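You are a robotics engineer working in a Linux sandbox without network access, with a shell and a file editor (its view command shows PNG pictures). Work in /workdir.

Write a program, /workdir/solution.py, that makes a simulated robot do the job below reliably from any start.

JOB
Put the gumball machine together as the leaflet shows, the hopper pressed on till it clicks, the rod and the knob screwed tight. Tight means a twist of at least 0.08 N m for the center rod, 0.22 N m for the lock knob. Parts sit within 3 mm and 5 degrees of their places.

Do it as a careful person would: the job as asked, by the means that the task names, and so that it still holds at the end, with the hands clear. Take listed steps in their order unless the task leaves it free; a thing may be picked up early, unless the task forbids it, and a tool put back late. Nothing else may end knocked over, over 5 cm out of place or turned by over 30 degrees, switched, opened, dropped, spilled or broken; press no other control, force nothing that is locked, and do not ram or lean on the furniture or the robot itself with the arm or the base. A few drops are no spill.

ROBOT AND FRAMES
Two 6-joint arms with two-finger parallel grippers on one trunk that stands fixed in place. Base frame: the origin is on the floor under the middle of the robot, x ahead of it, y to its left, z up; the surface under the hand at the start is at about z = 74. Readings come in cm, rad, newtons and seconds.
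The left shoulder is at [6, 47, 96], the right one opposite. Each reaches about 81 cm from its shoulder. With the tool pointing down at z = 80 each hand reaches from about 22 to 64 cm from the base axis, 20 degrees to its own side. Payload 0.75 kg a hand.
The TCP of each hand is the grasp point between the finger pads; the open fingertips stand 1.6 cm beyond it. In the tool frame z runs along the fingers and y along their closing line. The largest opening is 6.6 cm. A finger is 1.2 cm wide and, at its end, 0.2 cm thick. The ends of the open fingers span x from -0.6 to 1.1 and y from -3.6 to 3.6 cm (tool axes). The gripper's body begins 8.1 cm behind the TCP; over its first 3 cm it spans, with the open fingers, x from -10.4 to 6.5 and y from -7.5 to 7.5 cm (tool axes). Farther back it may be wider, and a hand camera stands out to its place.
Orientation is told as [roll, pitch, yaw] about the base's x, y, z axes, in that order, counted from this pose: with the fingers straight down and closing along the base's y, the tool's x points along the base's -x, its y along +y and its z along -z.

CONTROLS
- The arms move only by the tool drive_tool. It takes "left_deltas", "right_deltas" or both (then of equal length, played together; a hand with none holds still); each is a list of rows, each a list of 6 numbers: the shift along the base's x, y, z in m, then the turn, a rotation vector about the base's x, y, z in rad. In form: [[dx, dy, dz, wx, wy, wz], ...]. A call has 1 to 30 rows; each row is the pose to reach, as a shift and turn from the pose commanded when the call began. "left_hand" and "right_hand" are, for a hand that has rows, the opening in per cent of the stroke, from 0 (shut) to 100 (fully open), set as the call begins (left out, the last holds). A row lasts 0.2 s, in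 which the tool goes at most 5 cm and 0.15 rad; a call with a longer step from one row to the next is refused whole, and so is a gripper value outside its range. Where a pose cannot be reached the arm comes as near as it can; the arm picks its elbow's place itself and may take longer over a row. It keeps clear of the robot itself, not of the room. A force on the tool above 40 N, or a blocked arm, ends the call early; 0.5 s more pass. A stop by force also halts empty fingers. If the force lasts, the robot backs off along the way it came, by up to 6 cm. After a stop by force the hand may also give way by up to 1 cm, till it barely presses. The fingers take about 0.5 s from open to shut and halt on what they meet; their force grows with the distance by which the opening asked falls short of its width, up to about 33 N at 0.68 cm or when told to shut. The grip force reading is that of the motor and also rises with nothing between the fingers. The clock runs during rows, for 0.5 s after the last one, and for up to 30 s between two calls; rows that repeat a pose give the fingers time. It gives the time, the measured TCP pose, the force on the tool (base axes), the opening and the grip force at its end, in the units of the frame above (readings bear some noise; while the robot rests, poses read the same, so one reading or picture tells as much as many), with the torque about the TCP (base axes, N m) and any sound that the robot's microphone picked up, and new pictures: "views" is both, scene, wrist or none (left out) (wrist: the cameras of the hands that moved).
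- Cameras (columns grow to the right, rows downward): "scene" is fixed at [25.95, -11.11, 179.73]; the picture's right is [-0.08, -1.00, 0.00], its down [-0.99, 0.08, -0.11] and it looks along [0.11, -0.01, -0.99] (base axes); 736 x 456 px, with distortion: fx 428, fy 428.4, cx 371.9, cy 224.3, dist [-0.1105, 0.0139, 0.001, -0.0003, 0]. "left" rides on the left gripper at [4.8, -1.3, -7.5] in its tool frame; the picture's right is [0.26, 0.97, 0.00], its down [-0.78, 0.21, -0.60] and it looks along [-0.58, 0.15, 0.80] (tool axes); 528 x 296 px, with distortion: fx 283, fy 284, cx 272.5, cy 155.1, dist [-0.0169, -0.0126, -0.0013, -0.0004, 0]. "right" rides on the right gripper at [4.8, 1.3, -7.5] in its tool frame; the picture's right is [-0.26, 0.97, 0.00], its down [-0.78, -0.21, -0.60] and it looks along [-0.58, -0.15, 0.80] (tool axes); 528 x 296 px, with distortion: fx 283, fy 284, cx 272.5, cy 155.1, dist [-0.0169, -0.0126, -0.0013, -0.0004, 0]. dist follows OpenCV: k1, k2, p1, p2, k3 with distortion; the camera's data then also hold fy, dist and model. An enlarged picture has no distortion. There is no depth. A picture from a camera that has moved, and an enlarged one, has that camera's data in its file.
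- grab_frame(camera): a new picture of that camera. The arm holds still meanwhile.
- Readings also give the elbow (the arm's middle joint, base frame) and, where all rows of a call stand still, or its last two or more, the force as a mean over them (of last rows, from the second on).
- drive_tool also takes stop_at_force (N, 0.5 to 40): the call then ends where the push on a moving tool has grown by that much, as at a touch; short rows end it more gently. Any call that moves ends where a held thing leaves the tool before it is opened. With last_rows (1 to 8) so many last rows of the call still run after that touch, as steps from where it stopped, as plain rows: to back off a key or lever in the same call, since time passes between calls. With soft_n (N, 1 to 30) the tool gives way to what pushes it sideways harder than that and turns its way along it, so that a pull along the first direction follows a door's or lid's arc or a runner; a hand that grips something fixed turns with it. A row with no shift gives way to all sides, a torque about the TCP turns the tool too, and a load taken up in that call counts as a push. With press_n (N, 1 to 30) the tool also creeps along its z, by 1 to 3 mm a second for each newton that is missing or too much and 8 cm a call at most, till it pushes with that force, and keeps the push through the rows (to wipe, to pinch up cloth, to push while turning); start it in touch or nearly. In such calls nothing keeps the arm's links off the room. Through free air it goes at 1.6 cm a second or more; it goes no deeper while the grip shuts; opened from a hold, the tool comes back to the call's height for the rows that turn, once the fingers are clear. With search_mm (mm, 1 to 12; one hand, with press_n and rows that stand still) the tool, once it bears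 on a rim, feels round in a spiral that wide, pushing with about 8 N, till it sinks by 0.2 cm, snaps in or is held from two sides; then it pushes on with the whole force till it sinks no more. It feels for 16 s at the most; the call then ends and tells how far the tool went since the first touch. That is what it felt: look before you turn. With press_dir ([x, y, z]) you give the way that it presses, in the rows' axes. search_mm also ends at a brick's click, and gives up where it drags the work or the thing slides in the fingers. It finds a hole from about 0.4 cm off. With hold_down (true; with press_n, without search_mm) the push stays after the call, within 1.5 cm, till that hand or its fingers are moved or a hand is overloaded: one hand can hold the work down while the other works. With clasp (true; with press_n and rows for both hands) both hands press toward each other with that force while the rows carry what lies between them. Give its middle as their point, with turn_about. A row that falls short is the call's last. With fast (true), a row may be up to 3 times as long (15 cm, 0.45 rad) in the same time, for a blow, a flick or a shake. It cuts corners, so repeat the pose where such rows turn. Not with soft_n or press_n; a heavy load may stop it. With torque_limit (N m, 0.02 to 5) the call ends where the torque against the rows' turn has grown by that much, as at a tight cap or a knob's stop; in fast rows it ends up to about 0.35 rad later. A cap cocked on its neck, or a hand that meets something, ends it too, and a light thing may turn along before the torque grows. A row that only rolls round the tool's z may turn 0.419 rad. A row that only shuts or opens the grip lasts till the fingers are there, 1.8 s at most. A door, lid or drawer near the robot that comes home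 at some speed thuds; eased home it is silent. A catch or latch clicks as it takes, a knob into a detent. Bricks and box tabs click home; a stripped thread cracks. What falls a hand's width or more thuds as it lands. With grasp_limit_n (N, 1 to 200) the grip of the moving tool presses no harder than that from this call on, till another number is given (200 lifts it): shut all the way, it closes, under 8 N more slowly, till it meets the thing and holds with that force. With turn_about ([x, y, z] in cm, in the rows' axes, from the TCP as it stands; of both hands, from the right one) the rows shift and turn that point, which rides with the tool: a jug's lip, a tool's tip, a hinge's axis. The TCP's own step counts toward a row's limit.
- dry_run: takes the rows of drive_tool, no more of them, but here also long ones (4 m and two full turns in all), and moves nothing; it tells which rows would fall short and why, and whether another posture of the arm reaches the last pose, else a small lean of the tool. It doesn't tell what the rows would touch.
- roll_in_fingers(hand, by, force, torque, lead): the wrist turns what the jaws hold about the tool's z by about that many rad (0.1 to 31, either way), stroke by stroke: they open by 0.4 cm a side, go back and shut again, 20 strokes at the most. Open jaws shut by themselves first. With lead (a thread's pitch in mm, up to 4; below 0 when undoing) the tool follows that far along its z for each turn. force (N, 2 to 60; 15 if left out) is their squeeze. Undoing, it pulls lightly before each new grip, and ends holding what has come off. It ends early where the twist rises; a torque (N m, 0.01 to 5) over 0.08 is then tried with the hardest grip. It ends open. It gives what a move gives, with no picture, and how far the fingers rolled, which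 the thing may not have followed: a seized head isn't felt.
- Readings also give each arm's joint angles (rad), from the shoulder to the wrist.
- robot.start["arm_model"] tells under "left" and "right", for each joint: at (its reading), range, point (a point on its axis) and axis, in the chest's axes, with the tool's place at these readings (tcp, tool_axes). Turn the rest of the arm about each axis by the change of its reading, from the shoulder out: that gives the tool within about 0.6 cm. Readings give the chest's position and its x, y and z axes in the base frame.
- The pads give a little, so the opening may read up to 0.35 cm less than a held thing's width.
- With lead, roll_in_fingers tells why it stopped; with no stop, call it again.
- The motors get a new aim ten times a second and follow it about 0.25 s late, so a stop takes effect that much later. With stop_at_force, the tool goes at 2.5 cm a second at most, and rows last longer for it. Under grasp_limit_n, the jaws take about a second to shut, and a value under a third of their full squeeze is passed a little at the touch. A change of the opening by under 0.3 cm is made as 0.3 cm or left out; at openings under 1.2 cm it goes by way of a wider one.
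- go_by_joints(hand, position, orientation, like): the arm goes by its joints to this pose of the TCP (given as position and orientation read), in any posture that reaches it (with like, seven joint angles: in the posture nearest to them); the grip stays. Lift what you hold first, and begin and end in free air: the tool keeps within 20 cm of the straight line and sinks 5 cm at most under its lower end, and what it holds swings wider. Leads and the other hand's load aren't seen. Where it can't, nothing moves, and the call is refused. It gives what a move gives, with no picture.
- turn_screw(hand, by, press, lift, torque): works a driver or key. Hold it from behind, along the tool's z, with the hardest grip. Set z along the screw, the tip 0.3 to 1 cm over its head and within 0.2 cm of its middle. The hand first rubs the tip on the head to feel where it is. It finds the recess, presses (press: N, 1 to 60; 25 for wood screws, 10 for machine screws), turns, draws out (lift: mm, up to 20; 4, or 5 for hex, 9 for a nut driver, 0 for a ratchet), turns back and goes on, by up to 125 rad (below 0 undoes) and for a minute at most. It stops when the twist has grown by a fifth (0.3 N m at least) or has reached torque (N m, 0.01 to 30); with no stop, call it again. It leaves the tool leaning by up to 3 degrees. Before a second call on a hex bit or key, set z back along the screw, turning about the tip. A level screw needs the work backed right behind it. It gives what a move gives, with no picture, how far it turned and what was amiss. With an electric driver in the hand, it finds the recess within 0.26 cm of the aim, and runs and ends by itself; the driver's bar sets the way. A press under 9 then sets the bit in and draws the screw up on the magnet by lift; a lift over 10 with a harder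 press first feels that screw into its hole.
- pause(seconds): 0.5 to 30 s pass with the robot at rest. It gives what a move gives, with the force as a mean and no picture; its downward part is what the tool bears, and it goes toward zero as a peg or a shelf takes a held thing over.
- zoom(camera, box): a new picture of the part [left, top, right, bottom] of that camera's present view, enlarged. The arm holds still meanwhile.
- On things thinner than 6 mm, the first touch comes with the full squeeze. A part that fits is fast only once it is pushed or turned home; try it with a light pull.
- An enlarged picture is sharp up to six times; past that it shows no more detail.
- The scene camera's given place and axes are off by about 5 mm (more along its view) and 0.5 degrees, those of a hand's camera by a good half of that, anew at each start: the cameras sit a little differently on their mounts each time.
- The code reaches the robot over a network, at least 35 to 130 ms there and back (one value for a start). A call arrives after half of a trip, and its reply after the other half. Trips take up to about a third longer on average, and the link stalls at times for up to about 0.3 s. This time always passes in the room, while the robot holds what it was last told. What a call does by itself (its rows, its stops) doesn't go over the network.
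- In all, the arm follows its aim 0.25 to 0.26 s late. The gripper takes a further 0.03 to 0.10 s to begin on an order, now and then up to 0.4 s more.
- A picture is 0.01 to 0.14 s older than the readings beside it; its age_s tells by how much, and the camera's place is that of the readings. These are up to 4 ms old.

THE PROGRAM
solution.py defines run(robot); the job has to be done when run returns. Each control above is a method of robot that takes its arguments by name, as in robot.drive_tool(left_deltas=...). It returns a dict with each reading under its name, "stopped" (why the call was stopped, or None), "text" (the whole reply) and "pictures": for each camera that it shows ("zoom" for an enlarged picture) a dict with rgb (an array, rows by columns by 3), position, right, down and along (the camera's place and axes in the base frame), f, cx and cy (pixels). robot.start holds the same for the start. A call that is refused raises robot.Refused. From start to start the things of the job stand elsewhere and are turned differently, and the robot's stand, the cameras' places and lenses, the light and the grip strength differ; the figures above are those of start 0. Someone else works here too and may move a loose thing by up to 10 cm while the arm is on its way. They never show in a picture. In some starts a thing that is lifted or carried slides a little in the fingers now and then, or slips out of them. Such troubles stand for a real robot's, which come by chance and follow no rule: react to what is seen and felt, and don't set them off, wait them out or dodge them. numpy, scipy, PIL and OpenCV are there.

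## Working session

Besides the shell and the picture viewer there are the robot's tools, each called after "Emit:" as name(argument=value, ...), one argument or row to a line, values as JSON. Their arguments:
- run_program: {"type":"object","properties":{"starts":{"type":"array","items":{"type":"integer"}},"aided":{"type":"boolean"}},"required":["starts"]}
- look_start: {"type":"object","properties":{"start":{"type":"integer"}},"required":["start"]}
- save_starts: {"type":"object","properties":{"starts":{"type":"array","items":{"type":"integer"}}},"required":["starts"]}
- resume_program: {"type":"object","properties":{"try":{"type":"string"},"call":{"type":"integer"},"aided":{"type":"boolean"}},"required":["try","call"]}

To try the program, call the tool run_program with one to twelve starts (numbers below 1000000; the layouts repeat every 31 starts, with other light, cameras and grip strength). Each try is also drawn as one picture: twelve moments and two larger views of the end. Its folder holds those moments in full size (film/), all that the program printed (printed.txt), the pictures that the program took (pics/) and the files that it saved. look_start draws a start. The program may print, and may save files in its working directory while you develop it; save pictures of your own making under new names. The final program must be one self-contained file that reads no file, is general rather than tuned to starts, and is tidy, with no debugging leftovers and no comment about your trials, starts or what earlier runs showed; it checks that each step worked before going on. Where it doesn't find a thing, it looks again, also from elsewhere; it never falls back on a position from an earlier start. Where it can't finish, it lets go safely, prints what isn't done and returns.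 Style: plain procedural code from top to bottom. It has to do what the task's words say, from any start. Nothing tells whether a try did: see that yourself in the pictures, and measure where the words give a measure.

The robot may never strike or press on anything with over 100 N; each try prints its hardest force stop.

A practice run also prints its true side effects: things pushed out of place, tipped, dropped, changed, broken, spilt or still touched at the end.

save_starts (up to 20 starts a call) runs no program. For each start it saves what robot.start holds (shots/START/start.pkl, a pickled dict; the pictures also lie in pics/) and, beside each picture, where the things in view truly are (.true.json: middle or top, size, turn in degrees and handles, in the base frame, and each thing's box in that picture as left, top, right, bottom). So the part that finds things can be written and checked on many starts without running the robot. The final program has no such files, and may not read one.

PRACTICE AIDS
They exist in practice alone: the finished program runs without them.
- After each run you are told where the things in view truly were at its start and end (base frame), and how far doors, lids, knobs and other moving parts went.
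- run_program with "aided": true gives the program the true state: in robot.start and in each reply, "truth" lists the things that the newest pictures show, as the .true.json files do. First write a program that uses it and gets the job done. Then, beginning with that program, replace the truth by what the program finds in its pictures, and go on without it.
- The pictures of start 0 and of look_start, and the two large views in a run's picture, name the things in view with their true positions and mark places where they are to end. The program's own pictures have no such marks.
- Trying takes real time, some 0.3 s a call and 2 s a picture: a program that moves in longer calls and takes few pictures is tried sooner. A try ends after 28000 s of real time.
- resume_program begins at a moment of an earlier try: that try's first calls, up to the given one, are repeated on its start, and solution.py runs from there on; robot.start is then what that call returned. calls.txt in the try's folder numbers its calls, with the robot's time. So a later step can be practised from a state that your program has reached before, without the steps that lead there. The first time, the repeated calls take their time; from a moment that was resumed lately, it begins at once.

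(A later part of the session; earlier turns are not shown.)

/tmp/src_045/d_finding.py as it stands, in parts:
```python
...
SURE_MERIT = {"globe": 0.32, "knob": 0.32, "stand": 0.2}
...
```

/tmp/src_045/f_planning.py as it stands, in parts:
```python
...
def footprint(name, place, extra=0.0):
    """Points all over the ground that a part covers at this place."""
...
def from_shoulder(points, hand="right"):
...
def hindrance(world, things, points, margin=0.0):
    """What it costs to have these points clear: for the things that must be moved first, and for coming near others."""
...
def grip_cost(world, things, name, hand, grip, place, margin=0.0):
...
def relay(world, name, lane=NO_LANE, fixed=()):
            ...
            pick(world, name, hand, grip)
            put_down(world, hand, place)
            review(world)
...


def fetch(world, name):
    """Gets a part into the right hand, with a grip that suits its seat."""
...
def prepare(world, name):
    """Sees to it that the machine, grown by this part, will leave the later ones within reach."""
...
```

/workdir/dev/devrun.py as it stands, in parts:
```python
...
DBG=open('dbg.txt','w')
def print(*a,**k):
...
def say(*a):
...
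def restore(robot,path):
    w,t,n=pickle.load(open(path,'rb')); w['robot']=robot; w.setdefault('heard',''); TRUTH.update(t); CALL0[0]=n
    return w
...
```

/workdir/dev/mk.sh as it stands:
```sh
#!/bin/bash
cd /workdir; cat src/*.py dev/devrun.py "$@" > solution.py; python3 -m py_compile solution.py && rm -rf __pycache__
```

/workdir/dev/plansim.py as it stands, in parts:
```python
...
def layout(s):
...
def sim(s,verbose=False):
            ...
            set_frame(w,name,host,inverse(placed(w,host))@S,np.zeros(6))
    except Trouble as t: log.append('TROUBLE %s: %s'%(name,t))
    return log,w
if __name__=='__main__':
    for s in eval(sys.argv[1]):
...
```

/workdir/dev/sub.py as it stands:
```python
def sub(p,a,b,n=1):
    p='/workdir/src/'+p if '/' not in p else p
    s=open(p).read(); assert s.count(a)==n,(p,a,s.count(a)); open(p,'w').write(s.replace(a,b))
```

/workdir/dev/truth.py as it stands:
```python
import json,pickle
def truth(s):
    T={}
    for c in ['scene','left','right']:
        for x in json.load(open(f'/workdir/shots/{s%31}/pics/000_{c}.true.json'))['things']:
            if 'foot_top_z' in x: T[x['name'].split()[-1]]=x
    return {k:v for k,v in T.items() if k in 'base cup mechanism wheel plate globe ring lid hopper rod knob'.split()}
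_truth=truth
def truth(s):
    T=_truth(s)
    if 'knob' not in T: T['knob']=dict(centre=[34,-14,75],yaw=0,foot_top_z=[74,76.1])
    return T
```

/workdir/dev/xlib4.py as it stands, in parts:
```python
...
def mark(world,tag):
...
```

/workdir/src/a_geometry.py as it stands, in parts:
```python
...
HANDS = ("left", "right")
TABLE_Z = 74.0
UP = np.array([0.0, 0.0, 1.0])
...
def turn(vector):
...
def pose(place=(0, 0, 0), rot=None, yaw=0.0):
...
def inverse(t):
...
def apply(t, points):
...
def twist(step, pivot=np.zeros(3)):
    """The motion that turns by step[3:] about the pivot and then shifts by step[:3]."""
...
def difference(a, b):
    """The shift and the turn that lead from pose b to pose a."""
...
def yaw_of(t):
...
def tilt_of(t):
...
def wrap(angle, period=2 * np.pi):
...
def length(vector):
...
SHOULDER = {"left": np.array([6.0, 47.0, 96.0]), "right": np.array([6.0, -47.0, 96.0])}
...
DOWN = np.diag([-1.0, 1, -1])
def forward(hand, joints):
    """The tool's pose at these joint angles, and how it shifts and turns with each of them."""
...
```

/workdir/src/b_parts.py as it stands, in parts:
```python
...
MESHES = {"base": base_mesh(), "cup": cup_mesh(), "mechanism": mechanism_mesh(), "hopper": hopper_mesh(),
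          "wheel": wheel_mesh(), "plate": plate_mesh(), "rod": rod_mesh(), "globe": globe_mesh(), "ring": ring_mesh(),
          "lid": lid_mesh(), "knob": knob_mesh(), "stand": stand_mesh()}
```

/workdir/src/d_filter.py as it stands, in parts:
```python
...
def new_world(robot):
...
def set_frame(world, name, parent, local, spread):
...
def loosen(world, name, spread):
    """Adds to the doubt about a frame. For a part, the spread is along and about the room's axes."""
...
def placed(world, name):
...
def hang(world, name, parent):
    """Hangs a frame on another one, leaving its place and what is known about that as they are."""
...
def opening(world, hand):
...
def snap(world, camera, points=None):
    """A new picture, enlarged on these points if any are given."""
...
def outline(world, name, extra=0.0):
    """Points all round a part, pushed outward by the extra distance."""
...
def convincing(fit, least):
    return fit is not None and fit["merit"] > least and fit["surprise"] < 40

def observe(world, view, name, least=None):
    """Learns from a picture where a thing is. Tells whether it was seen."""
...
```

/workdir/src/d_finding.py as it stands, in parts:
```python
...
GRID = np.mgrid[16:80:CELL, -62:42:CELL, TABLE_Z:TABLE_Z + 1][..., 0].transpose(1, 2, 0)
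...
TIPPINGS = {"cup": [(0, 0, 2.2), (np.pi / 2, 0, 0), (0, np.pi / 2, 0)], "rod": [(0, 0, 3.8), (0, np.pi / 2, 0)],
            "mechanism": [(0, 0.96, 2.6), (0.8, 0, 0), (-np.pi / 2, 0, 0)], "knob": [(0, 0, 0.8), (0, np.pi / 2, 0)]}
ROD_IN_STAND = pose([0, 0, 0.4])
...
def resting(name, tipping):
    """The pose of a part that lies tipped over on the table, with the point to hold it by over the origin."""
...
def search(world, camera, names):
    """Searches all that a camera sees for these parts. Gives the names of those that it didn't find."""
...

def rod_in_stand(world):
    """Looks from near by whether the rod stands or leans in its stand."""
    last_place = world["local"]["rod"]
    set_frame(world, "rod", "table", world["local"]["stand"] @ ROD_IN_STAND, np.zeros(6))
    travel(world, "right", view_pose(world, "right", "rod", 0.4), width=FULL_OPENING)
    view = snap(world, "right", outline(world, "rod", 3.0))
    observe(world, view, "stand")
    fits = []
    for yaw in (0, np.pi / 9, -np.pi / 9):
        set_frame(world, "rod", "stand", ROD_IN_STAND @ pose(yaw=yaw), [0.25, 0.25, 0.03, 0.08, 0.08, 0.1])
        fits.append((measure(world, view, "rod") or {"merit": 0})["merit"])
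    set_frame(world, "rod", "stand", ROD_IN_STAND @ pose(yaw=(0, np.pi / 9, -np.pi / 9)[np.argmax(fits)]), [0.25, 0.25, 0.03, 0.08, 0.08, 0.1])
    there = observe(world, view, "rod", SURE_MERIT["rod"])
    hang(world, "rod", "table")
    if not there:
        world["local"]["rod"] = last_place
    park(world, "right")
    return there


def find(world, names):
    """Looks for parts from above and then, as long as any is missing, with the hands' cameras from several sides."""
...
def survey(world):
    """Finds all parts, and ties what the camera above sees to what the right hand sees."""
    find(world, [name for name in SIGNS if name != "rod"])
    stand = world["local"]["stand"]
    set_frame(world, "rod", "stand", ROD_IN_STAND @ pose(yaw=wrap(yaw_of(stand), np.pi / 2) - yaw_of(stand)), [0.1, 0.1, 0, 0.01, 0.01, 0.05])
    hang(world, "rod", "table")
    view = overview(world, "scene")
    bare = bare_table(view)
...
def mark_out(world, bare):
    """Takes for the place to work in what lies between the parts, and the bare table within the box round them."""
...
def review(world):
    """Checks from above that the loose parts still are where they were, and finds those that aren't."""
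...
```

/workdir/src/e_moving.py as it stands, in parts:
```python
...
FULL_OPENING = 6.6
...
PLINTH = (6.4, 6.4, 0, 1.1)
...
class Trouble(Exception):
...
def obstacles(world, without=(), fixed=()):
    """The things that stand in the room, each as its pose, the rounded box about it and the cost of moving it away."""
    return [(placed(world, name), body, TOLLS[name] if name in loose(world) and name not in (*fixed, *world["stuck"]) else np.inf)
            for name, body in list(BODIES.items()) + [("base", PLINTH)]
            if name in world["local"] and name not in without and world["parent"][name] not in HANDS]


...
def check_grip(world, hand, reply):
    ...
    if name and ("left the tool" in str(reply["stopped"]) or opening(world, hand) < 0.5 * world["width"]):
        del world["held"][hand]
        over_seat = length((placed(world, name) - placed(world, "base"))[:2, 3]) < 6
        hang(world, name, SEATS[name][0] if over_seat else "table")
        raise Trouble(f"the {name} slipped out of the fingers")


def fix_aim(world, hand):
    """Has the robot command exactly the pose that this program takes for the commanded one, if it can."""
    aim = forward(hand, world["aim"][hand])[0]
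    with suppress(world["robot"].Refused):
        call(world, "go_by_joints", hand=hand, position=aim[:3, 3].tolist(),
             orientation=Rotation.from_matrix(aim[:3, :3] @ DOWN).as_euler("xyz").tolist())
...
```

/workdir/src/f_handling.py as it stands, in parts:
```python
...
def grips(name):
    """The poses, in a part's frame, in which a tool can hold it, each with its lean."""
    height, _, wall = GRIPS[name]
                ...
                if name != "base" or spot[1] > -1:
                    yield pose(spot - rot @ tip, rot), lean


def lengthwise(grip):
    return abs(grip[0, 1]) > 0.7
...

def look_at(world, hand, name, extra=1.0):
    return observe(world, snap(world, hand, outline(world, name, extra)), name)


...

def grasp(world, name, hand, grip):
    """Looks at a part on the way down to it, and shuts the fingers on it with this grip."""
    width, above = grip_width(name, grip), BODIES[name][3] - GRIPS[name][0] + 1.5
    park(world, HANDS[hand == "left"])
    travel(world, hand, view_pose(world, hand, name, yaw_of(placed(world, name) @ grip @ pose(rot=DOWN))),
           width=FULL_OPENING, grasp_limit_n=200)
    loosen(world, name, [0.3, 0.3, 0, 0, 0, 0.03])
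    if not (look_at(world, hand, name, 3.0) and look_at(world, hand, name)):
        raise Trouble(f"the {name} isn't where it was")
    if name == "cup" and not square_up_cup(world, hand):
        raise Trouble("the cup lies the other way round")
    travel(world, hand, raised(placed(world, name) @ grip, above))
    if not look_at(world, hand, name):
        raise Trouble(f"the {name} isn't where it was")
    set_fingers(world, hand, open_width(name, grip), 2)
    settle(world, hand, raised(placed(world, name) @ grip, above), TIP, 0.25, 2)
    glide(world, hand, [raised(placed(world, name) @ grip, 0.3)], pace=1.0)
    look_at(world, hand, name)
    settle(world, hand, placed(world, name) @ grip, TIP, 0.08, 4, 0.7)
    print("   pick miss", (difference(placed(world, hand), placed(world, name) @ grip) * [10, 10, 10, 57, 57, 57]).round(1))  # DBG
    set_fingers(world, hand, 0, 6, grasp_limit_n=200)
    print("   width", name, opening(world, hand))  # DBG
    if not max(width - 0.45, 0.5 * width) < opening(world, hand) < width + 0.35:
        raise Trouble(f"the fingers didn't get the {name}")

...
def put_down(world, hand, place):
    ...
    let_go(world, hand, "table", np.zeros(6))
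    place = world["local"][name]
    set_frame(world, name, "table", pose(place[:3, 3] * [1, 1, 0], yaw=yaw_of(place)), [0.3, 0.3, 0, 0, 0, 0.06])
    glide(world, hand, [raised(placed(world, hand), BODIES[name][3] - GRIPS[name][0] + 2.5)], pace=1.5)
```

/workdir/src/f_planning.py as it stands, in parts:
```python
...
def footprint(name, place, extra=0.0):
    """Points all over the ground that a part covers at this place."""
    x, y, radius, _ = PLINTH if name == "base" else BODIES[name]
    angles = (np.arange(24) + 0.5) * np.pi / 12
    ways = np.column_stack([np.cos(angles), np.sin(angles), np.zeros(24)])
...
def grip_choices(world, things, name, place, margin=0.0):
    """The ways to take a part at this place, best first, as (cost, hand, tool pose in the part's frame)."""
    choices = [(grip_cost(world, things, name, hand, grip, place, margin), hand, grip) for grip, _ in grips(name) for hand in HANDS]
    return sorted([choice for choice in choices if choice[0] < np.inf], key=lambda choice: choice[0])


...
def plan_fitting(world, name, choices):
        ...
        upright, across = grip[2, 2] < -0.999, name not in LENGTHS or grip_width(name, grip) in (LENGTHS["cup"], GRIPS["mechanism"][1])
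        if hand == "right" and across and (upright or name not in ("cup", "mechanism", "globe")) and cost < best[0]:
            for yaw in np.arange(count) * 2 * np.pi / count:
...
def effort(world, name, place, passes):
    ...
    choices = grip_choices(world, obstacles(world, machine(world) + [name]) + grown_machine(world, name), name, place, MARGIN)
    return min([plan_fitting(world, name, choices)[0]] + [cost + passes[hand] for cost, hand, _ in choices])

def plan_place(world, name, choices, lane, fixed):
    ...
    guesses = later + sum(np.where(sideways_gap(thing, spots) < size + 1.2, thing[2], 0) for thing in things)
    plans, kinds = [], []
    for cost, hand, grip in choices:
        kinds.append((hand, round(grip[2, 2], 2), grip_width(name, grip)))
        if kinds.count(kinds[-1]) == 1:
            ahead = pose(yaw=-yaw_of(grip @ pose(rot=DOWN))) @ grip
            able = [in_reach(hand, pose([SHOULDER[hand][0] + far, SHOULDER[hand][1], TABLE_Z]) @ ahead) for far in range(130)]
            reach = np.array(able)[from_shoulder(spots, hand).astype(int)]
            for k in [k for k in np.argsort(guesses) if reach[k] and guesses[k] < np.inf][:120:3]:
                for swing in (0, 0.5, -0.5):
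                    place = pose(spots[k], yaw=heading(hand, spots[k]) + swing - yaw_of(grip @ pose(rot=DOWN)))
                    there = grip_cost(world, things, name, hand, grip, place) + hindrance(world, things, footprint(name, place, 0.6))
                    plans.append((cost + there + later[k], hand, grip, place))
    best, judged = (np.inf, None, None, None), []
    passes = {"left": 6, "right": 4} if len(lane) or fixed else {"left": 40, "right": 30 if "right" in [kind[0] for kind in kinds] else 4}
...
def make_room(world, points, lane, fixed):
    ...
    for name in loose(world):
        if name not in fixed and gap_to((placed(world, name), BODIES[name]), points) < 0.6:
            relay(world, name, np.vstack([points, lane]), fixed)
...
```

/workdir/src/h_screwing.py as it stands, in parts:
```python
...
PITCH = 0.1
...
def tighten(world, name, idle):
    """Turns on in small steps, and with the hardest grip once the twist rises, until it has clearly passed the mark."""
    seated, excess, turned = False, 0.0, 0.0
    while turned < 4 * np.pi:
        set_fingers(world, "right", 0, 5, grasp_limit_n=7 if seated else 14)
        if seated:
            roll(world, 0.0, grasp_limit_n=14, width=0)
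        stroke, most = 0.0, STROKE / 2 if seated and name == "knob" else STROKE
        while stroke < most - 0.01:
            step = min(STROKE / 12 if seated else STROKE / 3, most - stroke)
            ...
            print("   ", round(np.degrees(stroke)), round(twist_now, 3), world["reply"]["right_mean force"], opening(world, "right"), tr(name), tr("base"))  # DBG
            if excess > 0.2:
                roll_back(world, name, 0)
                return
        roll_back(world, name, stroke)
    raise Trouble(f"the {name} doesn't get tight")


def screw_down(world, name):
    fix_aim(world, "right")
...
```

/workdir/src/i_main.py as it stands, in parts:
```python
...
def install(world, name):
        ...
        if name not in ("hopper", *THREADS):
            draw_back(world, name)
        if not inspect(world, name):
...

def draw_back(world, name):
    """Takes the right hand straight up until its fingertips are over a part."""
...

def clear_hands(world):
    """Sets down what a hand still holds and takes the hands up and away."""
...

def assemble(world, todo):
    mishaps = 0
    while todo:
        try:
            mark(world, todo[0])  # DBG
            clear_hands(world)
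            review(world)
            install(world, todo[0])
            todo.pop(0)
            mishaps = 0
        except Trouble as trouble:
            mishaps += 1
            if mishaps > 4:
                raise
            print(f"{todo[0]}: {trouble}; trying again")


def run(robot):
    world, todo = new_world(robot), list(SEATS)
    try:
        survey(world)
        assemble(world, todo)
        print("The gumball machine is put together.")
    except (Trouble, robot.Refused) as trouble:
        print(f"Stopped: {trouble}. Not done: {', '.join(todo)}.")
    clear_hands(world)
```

```bash
cd /workdir; dev/py - <<'EOF'
from sub import sub
s=open('src/d_finding.py').read()
a=s.index('def rod_in_stand'); b=s.index('def find(')
s=s[:a]+'''def rod_in_stand(world):
    """Looks from near by whether the rod stands or leans in its stand."""
    last_place = world["local"]["rod"]
    stand_rod(world, yaw_of(last_place), [0.25, 0.25, 0.03, 0.08, 0.08, 0.15])
    travel(world, "right", view_pose(world, "right", "rod", 0.4), width=FULL_OPENING)
    there = look_at(world, "right", "rod", 3.0) and look_at(world, "right", "rod", least=SURE_MERIT["rod"])
    park(world, "right")
    if not there:
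        world["local"]["rod"] = last_place
    return there


def stand_rod(world, yaw, spread):
    set_frame(world, "rod", "stand", ROD_IN_STAND @ pose(yaw=yaw - yaw_of(world["local"]["stand"])), spread)
    hang(world, "rod", "table")


'''+s[b:]
open('src/d_finding.py','w').write(s)
sub('d_finding.py','''    stand = world["local"]["stand"]
    set_frame(world, "rod", "stand", ROD_IN_STAND @ pose(yaw=wrap(yaw_of(stand), np.pi / 2) - yaw_of(stand)), [0.1, 0.1, 0, 0.01, 0.01, 0.05])
    hang(world, "rod", "table")
''','''    stand_rod(world, wrap(yaw_of(world["local"]["stand"]), np.pi / 2), [0.1, 0.1, 0, 0.01, 0.01, 0.05])
''')
# ---- moving
sub('e_moving.py','''    return [(placed(world, name), body, TOLLS[name] if name in loose(world) and name not in (*fixed, *world["stuck"]) else np.inf)
            for name, body in list(BODIES.items()) + [("base", PLINTH)]
            if name in world["local"] and name not in without and world["parent"][name] not in HANDS]
''','''    names = [name for name in BODIES if name in world["local"] and name not in without and world["parent"][name] not in HANDS]
    movable = set(loose(world)) - {*fixed, *world["stuck"]}
    return ([(*body_of(world, name), TOLLS[name] if name in movable else np.inf) for name in names]
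            + [(placed(world, "base"), PLINTH, np.inf) for name in names if name == "base"])


def tipped(place):
    return tilt_of(place) > 0.5


def top_of(world, name):
    return apply(placed(world, name), MESHES[name]["points"])[:, 2].max()


def body_of(world, name):
    """A part's pose and the rounded box about it. For a part that lies tipped over that is an upright drum."""
    place, shape = placed(world, name), MESHES[name]
    if tipped(place):
        return pose([*apply(place, shape["middle"])[:2], TABLE_Z]), (0, 0, shape["radius"], top_of(world, name) - TABLE_Z)
    return place, BODIES[name]
''')
sub('e_moving.py','''        del world["held"][hand]
        over_seat = length((placed(world, name) - placed(world, "base"))[:2, 3]) < 6
        hang(world, name, SEATS[name][0] if over_seat else "table")
        raise Trouble(f"the {name} slipped out of the fingers")
''','''        del world["held"][hand]
        over_seat = length((placed(world, name) - placed(world, "base"))[:2, 3]) < 6 and SEATS[name][0] in machine(world)
        hang(world, name, SEATS[name][0] if over_seat else "table")
        raise astray(world, name, "slipped out of the fingers")


def astray(world, name, how):
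    """Notes that a part has to be looked for, and gives the trouble to raise."""
    world["astray"].add(name)
    return Trouble(f"the {name} {how}")
''')
# ---- handling
sub('f_handling.py','''def lengthwise(grip):''','''def low_grips(name, place):
    """The grips for a part that lies tipped over at this place, and with which it can be stood up again."""
    towards = np.arctan2(place[1, 2], place[0, 2])
    for yaw in (towards, towards + np.pi):
        for lean in np.linspace(-0.64, 0.82, 11):
            rot = turn([0, 0, yaw]) @ turn([0, -lean, 0]) @ DOWN
            spot = apply(place, TIPPINGS[name][0]) + 0.6 * rot[:, 2]
            grip = inverse(place) @ pose(np.maximum(spot, [-np.inf, -np.inf, TABLE_Z + 0.55]) - rot @ TIP, rot)
            if grip[2, 2] < -0.58 and grip[2, 0] < 0.72:
                yield grip


def lengthwise(grip):''')
sub('f_handling.py','''    """The poses, in a part's frame, in which a tool can hold it, each with its lean."""''','''    """The poses, in a part's frame, in which a tool can hold it."""''')
sub('f_handling.py','''yield pose(spot - rot @ tip, rot), lean''','''yield pose(spot - rot @ tip, rot)''')
sub('f_handling.py','''def look_at(world, hand, name, extra=1.0):
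    return observe(world, snap(world, hand, outline(world, name, extra)), name)
''','''def look_at(world, hand, name, extra=1.0, least=None):
    return observe(world, snap(world, hand, outline(world, name, extra)), name, least)
''')
s=open('src/f_handling.py').read()
a=s.index('def grasp('); b=s.index('    print("   pick miss"')
s=s[:a]+'''def grasp(world, name, hand, grip):
    """Looks at a part on the way down to it, and shuts the fingers on it with this grip."""
    width, lying = grip_width(name, grip), tipped(placed(world, name))
    over = lambda height: pose(height * (UP if lying else placed(world, name)[:3, 2])) @ placed(world, name) @ grip
    above = top_of(world, name) - apply(over(0), TIP)[2] + 1.7
    park(world, HANDS[hand == "left"])
    yaw = yaw_of(over(0) @ pose(rot=DOWN)) + (0, 0, 0.7, -0.7)[world["mishaps"] % 4]
    travel(world, hand, view_pose(world, hand, name, yaw), width=FULL_OPENING, grasp_limit_n=200)
    loosen(world, name, [0.3, 0.3, 0.1, 0.04, 0.04, 0.05] if lying else [0.3, 0.3, 0, 0, 0, 0.03])
    if not (look_at(world, hand, name, 3.0) and look_at(world, hand, name, least=SURE_MERIT[name])):
        raise astray(world, name, "isn't where it was")
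    if name == "cup" and not lying and not square_up_cup(world, hand):
        raise Trouble("the cup lies the other way round")
    travel(world, hand, over(above))
    if not look_at(world, hand, name):
        raise astray(world, name, "isn't where it was")
    set_fingers(world, hand, open_width(name, grip), 2)
    settle(world, hand, over(above), TIP, 0.25, 2)
    glide(world, hand, [over(0.3)], pace=1.0)
    look_at(world, hand, name)
    settle(world, hand, over(0), TIP, 0.08, 4, 0.7)
'''+s[b:]
open('src/f_handling.py','w').write(s)
sub('f_handling.py','''        raise Trouble(f"the fingers didn't get the {name}")''','''        raise astray(world, name, "didn't come between the fingers")''')
sub('f_handling.py','''    place = world["local"][name]
    set_frame(world, name, "table", pose(place[:3, 3] * [1, 1, 0], yaw=yaw_of(place)), [0.3, 0.3, 0, 0, 0, 0.06])
    glide(world, hand, [raised(placed(world, hand), BODIES[name][3] - GRIPS[name][0] + 2.5)], pace=1.5)
''','''    step = difference(placed(world, name), place)
    place = inverse(placed(world, "table")) @ twist(step * [1, 1, 0, 0, 0, 1], place[:3, 3]) @ place
    set_frame(world, name, "table", place, [0.3, 0.3, 0, 0, 0, 0.06])
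    draw_back(world, hand, name)


def draw_back(world, hand, name):
    """Takes a hand straight up until its fingertips are over a part."""
    rise = top_of(world, name) + 2 - apply(placed(world, hand), TIP)[2]
    if rise > 1:
        glide(world, hand, [raised(placed(world, hand), rise)], pace=1.2)
''')
s=open('src/i_main.py').read()
a=s.index('def draw_back('); b=s.index('def clear_hands')
s=s[:a]+s[b:]
s=s.replace('draw_back(world, name)','draw_back(world, "right", name)')
open('src/i_main.py','w').write(s)
sub('f_planning.py','''    choices = [(grip_cost(world, things, name, hand, grip, place, margin), hand, grip) for grip, _ in grips(name) for hand in HANDS]
''','''    choices = [(grip_cost(world, things, name, hand, grip, place, margin), hand, grip)
               for grip in (low_grips(name, place) if tipped(place) else grips(name)) for hand in HANDS]
''')
sub('f_planning.py','gap_to((placed(world, name), BODIES[name]), points)','gap_to(body_of(world, name), points)')
EOF
grep -n "Z\b" src/f_planning.py | head; grep -n "grips(" src/*.py dev/plansim.py
```

```text
5:HAND_OVER = np.array([30.0, 0.0, TABLE_Z])
42:    if not in_reach(hand, tool, SPAN - margin) or apply(tool, HAND_POINTS)[:, 2].min() < TABLE_Z + 1.6:
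92:    low = lane[lane[:, 2] < TABLE_Z + BODIES[name][3] + 1]
104:            able = [in_reach(hand, pose([SHOULDER[hand][0] + far, SHOULDER[hand][1], TABLE_Z]) @ ahead) for far in range(130)]
src/f_handling.py:13:def grips(name):
src/f_handling.py:29:def low_grips(name, place):
src/f_planning.py:51:               for grip in (low_grips(name, place) if tipped(place) else grips(name)) for hand in HANDS]
```

```bash
cd /workdir; dev/py - <<'EOF'
from sub import sub
sub('f_planning.py','put_down(world, hand, place)','put_down(world, hand, raised(place, placed(world, "table")[2, 3] - TABLE_Z))')
s=open('src/i_main.py').read()
a=s.index('def assemble(')
s=s[:a]+'''def assemble(world, todo):
    while todo:
        try:
            mark(world, todo[0])  # DBG
            clear_hands(world)
            review(world)
            install(world, todo[0])
            todo.pop(0)
            world["mishaps"] = 0
        except Trouble as trouble:
            world["mishaps"] += 1
            if world["mishaps"] > 5:
                raise
            print(f"{todo[0]}: {trouble}; trying again")


def run(robot):
    world, todo = new_world(robot), list(SEATS)
    try:
        survey(world)
        assemble(world, todo)
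        print("The gumball machine is put together.")
    except (Trouble, robot.Refused) as trouble:
        print(f"Stopped: {trouble}. Not done: {', '.join(todo)}.")
    for _ in range(3):
        with suppress(Trouble, robot.Refused):
            clear_hands(world)
'''
open('src/i_main.py','w').write(s)
sub('h_screwing.py','''        if seated:
            roll(world, 0.0, grasp_limit_n=14, width=0)
        stroke, most = 0.0, STROKE / 2 if seated and name == "knob" else STROKE
''','''        if abs(opening(world, "right") - GRIPS[name][1]) > 0.25:
            raise Trouble(f"the {name} didn't come between the fingers")
        if seated:
            roll(world, 0.0, grasp_limit_n=14, width=0)
        stroke, most = 0.0, STROKE / 2 if seated and name == "knob" else STROKE
''')
sub('h_screwing.py','''            if excess > 0.2:
                roll_back(world, name, 0)
                return
        roll_back(world, name, stroke)
''','''            if excess > 0.2:
                break
        level -= PITCH * stroke / (2 * np.pi)
        nudge(world, UP * max(level - forward("right", world["aim"]["right"])[0][2, 3], 0))
        roll_back(world, name, stroke * (excess <= 0.2))
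        if excess > 0.2:
            return
''')
sub('h_screwing.py','''    seated, excess, turned = False, 0.0, 0.0
''','''    seated, excess, turned, level = False, 0.0, 0.0, forward("right", world["aim"]["right"])[0][2, 3]
''')
sub('dev/devrun.py',"w.setdefault('heard','');","w.setdefault('heard',''); w.setdefault('astray',set()); w.setdefault('mishaps',0);")
EOF
cat > dev/tipsim.py <<'EOF'
from plansim import *
import plansim
def tsim(s,target,k):
    w=layout(s); log=[]; rod=placed(w,'rod')[:3,3]; rg=np.random.default_rng(s*7+k)
    mark_out(w,~((GRID[...,1]<rod[1]-32)&(GRID[...,0]<rod[0]-9))&~((GRID[...,1]<rod[1]-28)&(GRID[...,0]>rod[0]-5)))
    load.print=lambda *a:None; st={'done':False}
    def pick_(w,name,hand,grip):
        view_pose(w,hand,name,yaw_of(placed(w,name)@grip@pose(rot=DOWN)))
        if name==target and not st['done']:
            st['done']=True; R=resting(name,TIPPINGS[name][k]); p=placed(w,name)[:3,3]*[1,1,0]
            for i in range(500):
                T=pose(p+np.r_[rg.normal(size=2)*(2+i/50+3*(name=='rod')),0],yaw=rg.uniform(0,6.3))@R
                P=apply(pose(74*UP)@T,MESHES[name]['points']); P=np.vstack([P,(P+P.mean(0))/2,P.mean(0)])
                if min(gap_to(t,P) for t in obstacles(w,[name]))>.3: break
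            set_frame(w,name,'table',T,np.zeros(6)); log.append('|TIP %s %d|'%(T[:2,3].round(),np.degrees(np.arctan2(T[1,2],T[0,2])))); raise Trouble('slip')
        w['held'][hand]=name; w['g']=(hand[0],round(np.degrees(-np.arcsin(grip[2,0]))))
    def put_(w,hand,place):
        n=w['held'].pop(hand); set_frame(w,n,'table',pose(-74*UP)@place,np.zeros(6)); log.append('%s>%s%d'%(n[:2],*w['g']))
    def slide_(w,hand,grip,shift):
        w['local']['base']=pose(shift)@w['local']['base']
    load.pick=pick_; load.put_down=put_; load.slide_base=slide_; load.review=lambda w:None
    try:
        for name in SEATS:
            try: prepare(w,name); fetch(w,name)
            except Trouble as t:
                if str(t)!='slip': raise
                log=log[-1:]; prepare(w,name); fetch(w,name)
            w['held'].clear()
            S=seat_pose(w,name); host=SEATS[name][0]
            set_frame(w,name,host,inverse(placed(w,host))@S,np.zeros(6))
            if name==target: log.append('fit%d'%w['g'][1]); break
    except Trouble as t: log.append('TROUBLE %s'%t)
    return log
if __name__=='__main__':
    for s in eval(sys.argv[3]):
        t=time.time(); log=tsim(s,sys.argv[1],int(sys.argv[2])); builtins.print(s,' '.join(log),'%ds'%(time.time()-t),flush=True)
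EOF
export OMP_NUM_THREADS=1 OPENBLAS_NUM_THREADS=1
(dev/py dev/tipsim.py mechanism 1 "range(16)" > /tmp/o0 2>&1 &  dev/py dev/tipsim.py mechanism 2 "range(16)" > /tmp/o1 2>&1; wait); cat /tmp/o0 /tmp/o1
```

```text
0 |TIP [35. 14.] -37| me>l26 fit0 12s
1 |TIP [30. 10.] 25| me>l1 fit0 22s
2 |TIP [29. 11.] 116| me>l-24 fit0 16s
3 |TIP [28.  2.] -58| me>r1 fit0 11s
4 |TIP [35. 22.] 97| me>l18 fit0 16s
5 |TIP [30. 24.] -127| me>l18 fit0 17s
6 |TIP [31. 19.] -82| me>r1 fit0 12s
7 |TIP [46.  6.] 107| me>l18 fit0 14s
8 |TIP [31. 13.] -146| me>r-16 fit0 15s
9 |TIP [32. 16.] -66| me>r1 fit0 26s
10 |TIP [ 64. -12.] -175| me>r-16 fit0 13s
11 |TIP [41.  0.] 97| me>l-16 fit0 34s
12 |TIP [36.  5.] 77| me>l9 fit0 21s
13 |TIP [25. 11.] 36| me>l18 fit0 25s
14 |TIP [56. 11.] 94| me>l1 fit0 18s
15 |TIP [54. 25.] -45| me>l43 fit0 20s
0 |TIP [33. 10.] 23| TROUBLE the mechanism can't be brought within reach 12s
1 |TIP [31. 16.] -52| TROUBLE the mechanism can't be brought within reach 20s
2 |TIP [32. 13.] 123| TROUBLE the mechanism can't be brought within reach 16s
3 |TIP [35.  2.] 136| TROUBLE the mechanism can't be brought within reach 9s
4 |TIP [40. 22.] 123| TROUBLE the mechanism can't be brought within reach 15s
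5 |TIP [34. 20.] 114| TROUBLE the mechanism can't be brought within reach 16s
6 |TIP [35. 19.] -123| TROUBLE the mechanism can't be brought within reach 12s
7 |TIP [46.  7.] -177| TROUBLE the mechanism can't be brought within reach 13s
8 |TIP [30. 11.] 177| TROUBLE the mechanism can't be brought within reach 13s
9 |TIP [33. 18.] -134| TROUBLE the mechanism can't be brought within reach 26s
10 |TIP [ 63. -14.] 173| TROUBLE the mechanism can't be brought within reach 13s
11 |TIP [42. -3.] 63| TROUBLE the base can't be brought within reach 65s
12 |TIP [28. 10.] -47| TROUBLE the mechanism can't be brought within reach 19s
13 |TIP [33. 15.] -104| TROUBLE the mechanism can't be brought within reach 22s
14 |TIP [56. 14.] -165| TROUBLE the mechanism can't be brought within reach 18s
15 |TIP [54. 23.] -88| TROUBLE the mechanism can't be brought within reach 20s
```

```bash
cd /workdir; dev/py - <<'EOF'
from load import *
for name,k in (('mechanism',2),('rod',1),('knob',1),('cup',1)):
    R=resting(name,TIPPINGS[name][k]); P=pose([40,-10,74])@R
    for g in low_grips(name,P):
        lo=apply(P@g,HAND_POINTS)[:,2].min()-74; up=apply(g,HAND_POINTS)[:,2].min()
        ok=[]
        for yaw in np.arange(12)*np.pi/6:
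            ok.append(''.join('x' if in_reach('right',pose([6+r,-47,74],yaw=yaw)@R@g) else '.' for r in (35,42,49,56,63,70)))
        print(name,round(np.degrees(-np.arcsin(g[2,0]))),apply(g,TIP).round(2),round(lo,2),round(up,2),' '.join(ok))
        print('      upright',' '.join(''.join('x' if in_reach('right',pose([6+r,-47,74],yaw=yaw-yaw_of(g@pose(rot=DOWN)))@g) else '.' for r in (35,42,49,56,63,70)) for yaw in np.arange(7)*np.pi/6))
EOF
```

```text
mechanism 53 [-0.    0.98  2.24] 1.86 2.28 xxxx.. .xxxx. ...xx. ...... ...xx. .xxxx. xxxx.. xxx... xx.... xx.... xx.... xxx...
      upright ...... .....x ...xx. .xx... .x.... ...... ......
mechanism -43 [-0.    0.98  2.16] 1.8 1.54 .xx... ..xxx. .....x .....x .....x ..xxx. .xx... .x.... ...... ...... ...... .x....
      upright xx.... xx.... xxx... xxxx.. ..xxx. ....xx ......
rod 53 [0.25 0.   3.44] 1.86 3.48 xx.... xx.... xxx... xxxx.. .xxxx. ...xx. ...... ...xx. .xxxx. xxxx.. xxx... xx....
      upright ...... .....x ...xx. .xx... .x.... ...... ......
rod -43 [0.25 0.   3.36] 1.8 2.74 ...... ...... .x.... .xx... ..xxx. .....x .....x .....x ..xxx. .xx... .x.... ......
      upright xx.... xx.... xxx... xxxx.. .xxxx. ....xx ......
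knob 53 [0.48 0.   0.44] 2.21 0.48 xx.... xx.... xxx... xxxx.. .xxxx. ...xx. ...... ...xx. .xxxx. xxxx.. xxx... xx....
      upright ...... .....x ...xx. .xx... .x.... ...... ......
knob -43 [0.41 0.   0.36] 2.22 -0.26 ...... ...... .xx... .xxx.. ..xxx. .....x .....x .....x ..xxx. .xxx.. .xx... ......
      upright xx.... xx.... xxx... xxxx.. ..xxx. ....xx ......
cup 53 [-0.   -0.48  1.84] 3.22 1.88 xxxx.. xxx... xx.... xx.... xx.... xxx... xxxx.. xxxxx. ...xx. ...... ...xx. xxxxx.
      upright ...... .....x ...xx. .xx... .x.... ...... ......
cup -43 [ 0.   -0.41  1.76] 3.23 1.14 xxxx.. .xx... ...... ...... ...... .xx... xxxx.. ..xxx. .....x .....x .....x ..xxx.
      upright xx.... xx.... xxx... xxxx.. ..xxx. ....xx ......
```

```bash
cd /workdir; dev/py - <<'EOF'
from sub import sub
sub('d_finding.py','(0, 0.96, 2.6)','(0, 0.96, 2.9)')
sub('f_handling.py','''    """The grips for a part that lies tipped over at this place, and with which it can be stood up again."""''','''    """The grips for a part that lies tipped over at this place: those that can stand it up, and those from straight above."""''')
sub('f_handling.py','''np.linspace(-0.64, 0.82, 11)''','''(-0.64, -0.48, -0.32, -0.16, 0, 0.17, 0.33, 0.48, 0.65, 0.82)''')
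sub('f_handling.py','''            if grip[2, 2] < -0.58 and grip[2, 0] < 0.72:
                yield grip
''','''            if stands_up(grip) or lean == 0:
                yield grip


def stands_up(grip):
    return grip[2, 2] < -0.58 and grip[2, 0] < 0.72
''')
sub('e_moving.py','''def top_of(world, name):
    return apply(placed(world, name), MESHES[name]["points"])[:, 2].max()


def body_of(world, name):
    """A part's pose and the rounded box about it. For a part that lies tipped over that is an upright drum."""
    place, shape = placed(world, name), MESHES[name]
    if tipped(place):
        return pose([*apply(place, shape["middle"])[:2], TABLE_Z]), (0, 0, shape["radius"], top_of(world, name) - TABLE_Z)
    return place, BODIES[name]
''','''def top_of(name, place):
    return apply(place, MESHES[name]["points"])[:, 2].max()


def body_of(name, place):
    """A part's pose and the rounded box about it. For a part that lies tipped over that is an upright drum."""
    if tipped(place):
        return pose([*apply(place, MESHES[name]["middle"])[:2], TABLE_Z]), (0, 0, MESHES[name]["radius"], top_of(name, place) - TABLE_Z)
    return place, BODIES[name]
''')
sub('e_moving.py','*body_of(world, name)','*body_of(name, placed(world, name))')
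sub('f_handling.py','top_of(world, name)','top_of(name, placed(world, name))',2)
sub('f_planning.py','body_of(world, name)','body_of(name, placed(world, name))')
sub('f_planning.py','''    x, y, radius, _ = PLINTH if name == "base" else BODIES[name]
''','''    place, (x, y, radius, _) = (place, PLINTH) if name == "base" else body_of(name, place)
''')
sub('f_planning.py','''if hand == "right" and across and''','''if hand == "right" and across and stands_up(grip) and''')
sub('f_planning.py','''[cost + passes[hand] for cost, hand, _ in choices])''','''[cost + passes[hand] for cost, hand, grip in choices if stands_up(grip)])''')
sub('f_planning.py','''    plans, kinds = [], []
    for cost, hand, grip in choices:
        kinds.append((hand, round(grip[2, 2], 2), grip_width(name, grip)))
        if kinds.count(kinds[-1]) == 1:
            ahead = pose(yaw=-yaw_of(grip @ pose(rot=DOWN))) @ grip
            able = [in_reach(hand, pose([SHOULDER[hand][0] + far, SHOULDER[hand][1], TABLE_Z]) @ ahead) for far in range(130)]
            reach = np.array(able)[from_shoulder(spots, hand).astype(int)]
            for k in [k for k in np.argsort(guesses) if reach[k] and guesses[k] < np.inf][:120:3]:
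                for swing in (0, 0.5, -0.5):
                    place = pose(spots[k], yaw=heading(hand, spots[k]) + swing - yaw_of(grip @ pose(rot=DOWN)))
                    there = grip_cost(world, things, name, hand, grip, place) + hindrance(world, things, footprint(name, place, 0.6))
                    plans.append((cost + there + later[k], hand, grip, place))
''','''    plans, kinds, now = [], [], placed(world, name)
    for cost, hand, grip in choices:
        kinds.append((hand, round(grip[2, 0], 2), grip_width(name, grip)))
        rest = pose() if stands_up(grip) else pose(-now[:3, 3] * [1, 1, 0] - TABLE_Z * UP) @ now
        for swing in (0, 0.5, -0.5, 1.2, -1.2)[:(kinds.count(kinds[-1]) == 1) * (5 if tipped(now) else 3)]:
            ahead = pose(yaw=swing - yaw_of(rest @ grip @ pose(rot=DOWN))) @ rest
            able = [in_reach(hand, pose([SHOULDER[hand][0] + far, SHOULDER[hand][1], TABLE_Z]) @ ahead @ grip) for far in range(130)]
            reach = np.array(able)[from_shoulder(spots, hand).astype(int)]
            for k in [k for k in np.argsort(guesses) if reach[k] and guesses[k] < np.inf][:120:3]:
                place = pose(spots[k], yaw=heading(hand, spots[k])) @ ahead
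                there = grip_cost(world, things, name, hand, grip, place) + hindrance(world, things, footprint(name, place, 0.6))
                plans.append((cost + there + later[k], hand, grip, place))
''')
EOF
export OMP_NUM_THREADS=1 OPENBLAS_NUM_THREADS=1
(dev/py dev/tipsim.py mechanism 2 "range(16)" > /tmp/o0 2>&1 &  dev/py dev/tipsim.py rod 1 "range(12)" > /tmp/o1 2>&1; wait); cat /tmp/o0 /tmp/o1
```

```text
0 |TIP [33. 10.] 23| me>l-90 me>l53 fit0 12s
1 |TIP [31. 16.] -52| ho>r19 me>l53 fit0 21s
2 |TIP [32. 13.] 123| me>l-90 me>r53 fit0 16s
3 |TIP [35.  2.] 136| me>l-90 me>r53 fit0 10s
4 |TIP [41. 22.] 123| ho>l0 me>l-90 ho>r10 me>r53 fit0 21s
5 |TIP [34. 20.] 114| me>l-90 me>l-43 fit0 17s
6 |TIP [35. 19.] -123| me>r-43 fit0 11s
7 |TIP [47.  7.] -177| me>l53 fit0 13s
8 |TIP [31. 11.] 177| me>l-90 me>r-43 fit0 14s
9 |TIP [33. 18.] -134| me>r-43 fit0 25s
10 |TIP [ 63. -14.] 173| TROUBLE the mechanism can't be brought within reach 11s
11 |TIP [42. -3.] 63| TROUBLE the base can't be brought within reach 56s
12 |TIP [28. 10.] -47| me>r-43 fit0 19s
13 |TIP [34. 15.] -104| ho>r0 me>l-43 fit0 28s
14 |TIP [56. 14.] -165| ho>r19 me>l-43 fit0 20s
15 |TIP [54. 23.] -88| me>l90 me>r-43 fit0 23s
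0 |TIP [ 55. -25.] 152| ro>r-90 fit53 15s
1 |TIP [ 51. -25.] 38| TROUBLE the rod can't be brought within reach 20s
2 |TIP [ 55. -30.] -153| gl>r0 ro>r-90 fit53 19s
3 |TIP [ 59. -22.] 18| TROUBLE the rod can't be brought within reach 11s
4 |TIP [ 47. -26.] -132| ro>r-90 fit53 16s
5 |TIP [61. -2.] -175| TROUBLE the rod can't be brought within reach 22s
6 |TIP [ 53. -31.] 81| gl>r0 ro>r90 fit-43 17s
7 |TIP [ 54. -16.] -126| ro>r-90 fit53 18s
8 |TIP [ 63. -30.] 56| TROUBLE the rod can't be brought within reach 16s
9 |TIP [ 58. -13.] 30| TROUBLE the rod can't be brought within reach 28s
10 |TIP [ 59. -34.] -177| gl>r0 ro>r-90 fit-43 15s
11 |TIP [56. -2.] -154| TROUBLE the rod can't be brought within reach 29s
```

```bash
cd /workdir; cat > dev/x19.py <<'EOF'
import glob
def find_cp(robot,pats):
    s=robot.start
    for pat in pats:
        for p in glob.glob(pat):
            w=pickle.load(open(p,'rb'))[0]
            if np.allclose(w['reply']['right_position'],s['right_position'],atol=.2) and abs(w['reply']['clock']-s['clock'])<3: return p
def main(robot):
    p=find_cp(robot,['/workdir/runs/048_start7/cp_*.pkl','/workdir/runs/048_start13/cp_*.pkl'])
    say(p); world=restore(robot,p)
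    name=re.search(r'cp_([a-z]+)',p)[1]
    if p.endswith('_held.pkl'):
        # drop it on purpose so that it lands tipped
        P=world['taken from']; spot=P[:3,3]*[1,1,0]+[0,0,74]
        tip={'mechanism':[-.62,0,0],'cup':[0,1.0,0],'rod':[0,.5,0],'knob':[0,.9,0]}[name]
        if name=='rod': spot=np.array([36.,-5,74])
        T=pose(spot+UP*2.5,P[:3,:3]@turn(tip))
        if name in('rod','knob'): T=pose(spot+UP*2,turn([0,0,heading('right',spot)+.8])@turn([0,-tip[1],0])@turn([0,0,-yaw_of(inverse(world['local'][name])@pose(rot=DOWN))]))
        travel(world,'right',tool_for(world,'right',T))
        try: set_fingers(world,'right',FULL_OPENING,6)
        except Trouble as e: say(e)
        world['held'].clear(); hang(world,name,'table')
        glide(world,'right',[raised(placed(world,'right'),12)])
    world['astray'].add(name)
    try:
        todo=[name]; assemble(world,todo); say('done')
    except Trouble as e: say('T',e)
    clear_hands(world)
EOF
dev/mk.sh dev/xlib4.py dev/x19.py; grep CHECKPOINT runs/048_start13/dbg.txt | tr '\n' ' '; grep CHECKPOINT runs/048_start7/dbg.txt | tr '\n' ' '
```

```text
CHECKPOINT cup 32 CHECKPOINT cup_held 124 CHECKPOINT cup_in 149 CHECKPOINT mechanism 153 CHECKPOINT mechanism_held 196 CHECKPOINT mechanism_in 238 CHECKPOINT hopper 242 CHECKPOINT hopper_held 266 CHECKPOINT hopper_in 299 CHECKPOINT wheel 322 CHECKPOINT wheel_held 343 CHECKPOINT wheel_in 380 CHECKPOINT plate 384 CHECKPOINT plate_held 406 CHECKPOINT plate_in 434 CHECKPOINT rod 438 CHECKPOINT rod2 460 CHECKPOINT rod3 475 CHECKPOINT rod4 495 CHECKPOINT rod5 514 CHECKPOINT cup 32 CHECKPOINT cup_held 101 CHECKPOINT cup_in 128 CHECKPOINT mechanism 132 CHECKPOINT mechanism_held 180 CHECKPOINT mechanism2 182 CHECKPOINT mechanism3 199 CHECKPOINT mechanism4 209 CHECKPOINT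 mechanism5 219 
```

Emit:
resume_program(
  try="048_start7",
  call=182,
  aided=true,
)

```text
start 7: the program ran to its end; ended at 375 s after 52 calls; force stops 0; side effects: gum works is still touched; picture: runs/051_start7/film.png
truly, at the start (base frame, cm): machine base middle [45.3, -9.2, 78.5], turned -180.0 degrees; coin cup middle [32.0, -19.3, 75.9], turned 37.0 degrees; coin mechanism middle [44.9, 8.3, 76.2], turned 177.0 degrees; candy wheel middle [65.5, 4.1, 75.2], turned 86.0 degrees; brush plate middle [52.7, 11.9, 74.8], turned 90.0 degrees; globe middle [47.0, -44.4, 78.8], turned -177.0 degrees; sealing ring middle [30.6, 8.0, 74.6], turned 131.0 degrees; machine lid middle [31.2, -42.0, 75.5], turned -152.0 degrees; hopper middle [63.5, -17.2, 76.5], turned 167.0 degrees; center rod middle [58.3, -27.5, 79.9], turned 90.0 degrees; lock knob middle [42.5, -21.2, 75.0], turned 57.0 degrees
truly, at the end (base frame, cm): machine base middle [33.1, -6.9, 78.5], turned 179.0 degrees; coin cup middle [33.1, -7.6, 80.1], turned -1.0 degrees; coin mechanism middle [33.0, -1.7, 86.8], turned 179.0 degrees; candy wheel middle [61.1, -2.2, 75.2], turned 85.0 degrees; brush plate middle [52.7, 11.9, 74.8], turned 90.0 degrees; globe middle [47.0, -44.4, 78.8], turned -177.0 degrees; sealing ring middle [30.6, 8.0, 74.6], turned 131.0 degrees; machine lid middle [31.2, -42.0, 75.5], turned -152.0 degrees; hopper middle [63.5, -17.2, 76.5], turned 167.0 degrees; center rod middle [58.3, -27.5, 79.9], turned 90.0 degrees; lock knob middle [42.5, -21.2, 75.0], turned 57.0 degrees; green tray middle [51.6, 44.5, 75.4], turned -90.0 degrees; price flag middle [68.8, 39.0, 78.8], turned -90.0 degrees
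/workdir/runs/048_start7/cp_mechanism2.pkl
install(world, todo[0])
    ~~~~~~~^^^^^^^^^^^^^^^^
  File "solution.py", line 1926, in install
    insert(world, name)
    ~~~~~~^^^^^^^^^^^^^
  File "solution.py", line 1789, in insert
    bring_over(world, name)
    ~~~~~~~~~~^^^^^^^^^^^^^
  File "solution.py", line 1711, in bring_over
    seen = watch(world, "right", name, points) + watch(world, "left", name, points)
           ~~~~~^^^^^^^^^^^^^^^^^^^^^^^^^^^^^^
  File "solution.py", line 1659, in watch
    return [name] * observe_held(world, "right", view) + [other for other in names if observe(world, view, other)]
           ~~~~~~~^~~~~~~~~~~~~~~~~~~~~~~~~~~~~~~~~~~~
TypeError: can't multiply sequence by non-int of type 'numpy.bool'
```

```bash
cd /workdir; grep -v "scene \(base\|lid\|hopper\|ring\|plate\|knob\|globe\|wheel\)" runs/051_start7/dbg.txt | cut -c1-250 | head -60
```

```text
/workdir/runs/048_start7/cp_mechanism2.pkl
T 285.2
CHECKPOINT mechanism 182
   lost ['mechanism']
   tried mechanism [ 51.5 -19.   74. ] [0.26 0.18 0.24 0.21 0.19 0.25 0.25 0.17 0.26 0.19 0.17 0.23 0.29 0.3  0.31 0.26 0.36 0.71 0.71 0.26 0.32 0.3  0.22 0.29 0.32 0.24 0.36 0.28 0.23 0.4  0.4  0.22 0.33 0.31 0.26 0.39]
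   obs9 #8 scene mechanism n270 m0.75 s2 [-3.4 -3.8 16.2  0.  -0.   0. ]
   relay mechanism 6.3 right [ 36.  -29.5] 36
   obs10 #11 right mechanism n386 m0.70 s2 [-1.4  1.5  2.7  1.3  0.5  0.1]
   obs11 #12 right mechanism n407 m0.66 s1 [ 0.2  0.9  1.7 -0.  -0.   0. ]
   obs12 #14 right mechanism n271 m0.77 s1 [ 0.4  0.2  0.3  0.  -0.1 -0.1]
   obs13 #18 right mechanism n405 m0.66 s2 [ 0.3  0.5  0.1 -0.1 -0.1  0.1]
   pick miss [-0.4  0.6  0.2  0.1  0.3  0.1]
   width mechanism 5.54
   obs14 #22 right mechanism n382 m0.70 s1 [ 0.5  0.3 -0.  -0.6 -0.6  1.4]
   obs15 #22 right mechanism n382 m0.71 s0 [ 0.6  0.3  0.  -0.7 -0.8  1.5]
   obs16 #22 right mechanism n382 m0.70 s1 [ 0.5  0.3 -0.  -0.6 -0.6  1.4]
   obs17 #25 right mechanism n390 m0.70 s0 [ 0.1 -0.   0.1  0.1 -0.2 -0. ]
   obs18 #25 right mechanism n387 m0.71 s0 [ 0.2 -0.1  0.  -0.  -0.4  0. ]
   obs19 #25 right mechanism n390 m0.70 s0 [ 0.1 -0.   0.1  0.1 -0.2 -0. ]
   obs21 #32 scene mechanism n78 m0.65 s0 [ 0.  -0.7  0.4 -0.   0.   0.6]
   fetch mechanism 0.6 0
   obs30 #36 right mechanism n376 m0.64 s2 [ 0.9 -0.7  3.  -0.1  0.1  0.1]
   obs31 #37 right mechanism n387 m0.67 s2 [ 0.7 -0.8  2.1 -0.1  0.1  0.1]
   obs32 #39 right mechanism n360 m0.70 s2 [ 0.5 -0.6  1.  -0.1  0.1  0. ]
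   obs33 #43 right mechanism n333 m0.67 s1 [ 0.2 -0.5  0.5  0.1  0.   0. ]
   pick miss [ 0.   0.6  1.1 -0.  -0.2 -0.2]
   width mechanism 2.3
   obs34 #47 right mechanism n341 m0.71 s0 [ 0.4 -0.5  0.9 -0.3 -0.1  0.1]
   obs35 #47 right mechanism n342 m0.72 s0 [ 0.4 -0.5  0.9 -0.3 -0.1  0. ]
   obs36 #47 right mechanism n341 m0.71 s0 [ 0.4 -0.5  0.9 -0.3 -0.1  0.1]
T 360.8
CHECKPOINT mechanism_held 229
   obs37 #52 right mechanism n306 m0.62 s0 [-0.2  0.1  0.6  0.2 -0.3  0.1]
   obs38 #52 right mechanism n311 m0.61 s0 [-0.2  0.1  0.7  0.2 -0.3  0.1]
   obs39 #52 right mechanism n306 m0.62 s0 [-0.2  0.1  0.6  0.2 -0.3  0.1]
install(world, todo[0])
    ~~~~~~~^^^^^^^^^^^^^^^^
  File "solution.py", line 1926, in install
    insert(world, name)
    ~~~~~~^^^^^^^^^^^^^
  File "solution.py", line 1789, in insert
    bring_over(world, name)
    ~~~~~~~~~~^^^^^^^^^^^^^
  File "solution.py", line 1711, in bring_over
    seen = watch(world, "right", name, points) + watch(world, "left", name, points)
           ~~~~~^^^^^^^^^^^^^^^^^^^^^^^^^^^^^^
  File "solution.py", line 1659, in watch
    return [name] * observe_held(world, "right", view) + [other for other in names if observe(world, view, other)]
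           ~~~~~~~^~~~~~~~~~~~~~~~~~~~~~~~~~~~~~~~~~~~
TypeError: can't multiply sequence by non-int of type 'numpy.bool'

cpu 8 calls 52
```

```bash
cd /workdir; dev/py - <<'EOF'
from sub import sub
sub('d_filter.py','return fit is not None and fit["merit"] > least and fit["surprise"] < 40','return bool(fit and fit["merit"] > least and fit["surprise"] < 40)')
EOF
dev/mk.sh dev/xlib4.py dev/x19.py
```

```text
(no output)
```

Emit:
resume_program(
  try="048_start7",
  call=180,
  aided=true,
)

```text
start 7: the program ran to its end; ended at 494 s after 133 calls; force stops 0; side effects: none; picture: runs/052_start7/film.png
truly, at the start (base frame, cm): machine base middle [45.3, -9.2, 78.5], turned -180.0 degrees; coin cup middle [32.0, -19.3, 75.9], turned 37.0 degrees; coin mechanism middle [44.9, 8.3, 76.2], turned 177.0 degrees; candy wheel middle [65.5, 4.1, 75.2], turned 86.0 degrees; brush plate middle [52.7, 11.9, 74.8], turned 90.0 degrees; globe middle [47.0, -44.4, 78.8], turned -177.0 degrees; sealing ring middle [30.6, 8.0, 74.6], turned 131.0 degrees; machine lid middle [31.2, -42.0, 75.5], turned -152.0 degrees; hopper middle [63.5, -17.2, 76.5], turned 167.0 degrees; center rod middle [58.3, -27.5, 79.9], turned 90.0 degrees; lock knob middle [42.5, -21.2, 75.0], turned 57.0 degrees
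truly, at the end (base frame, cm): machine base middle [33.1, -6.9, 78.5], turned 179.0 degrees; coin cup middle [33.1, -7.6, 80.1], turned -1.0 degrees; coin mechanism middle [33.3, -1.8, 80.7], turned 179.0 degrees; candy wheel middle [61.1, -2.2, 75.2], turned 85.0 degrees; brush plate middle [52.7, 11.9, 74.8], turned 90.0 degrees; globe middle [47.0, -44.4, 78.8], turned -177.0 degrees; sealing ring middle [30.6, 8.0, 74.6], turned 131.0 degrees; machine lid middle [31.2, -42.0, 75.5], turned -152.0 degrees; hopper middle [63.5, -17.2, 76.5], turned 167.0 degrees; center rod middle [58.3, -27.5, 79.9], turned 90.0 degrees; lock knob middle [42.5, -21.2, 75.0], turned 57.0 degrees; green lead middle [36.0, -66.5, 74.3]; green plug middle [46.7, -61.3, 74.6], turned -90.0 degrees; green plug middle [46.7, -71.7, 74.6], turned -90.0 degrees; green tray middle [51.6, 44.5, 75.4], turned -90.0 degrees; blue plug middle [46.8, -78.3, 74.6], turned -90.0 degrees
/workdir/runs/048_start7/cp_mechanism_held.pkl
done
```

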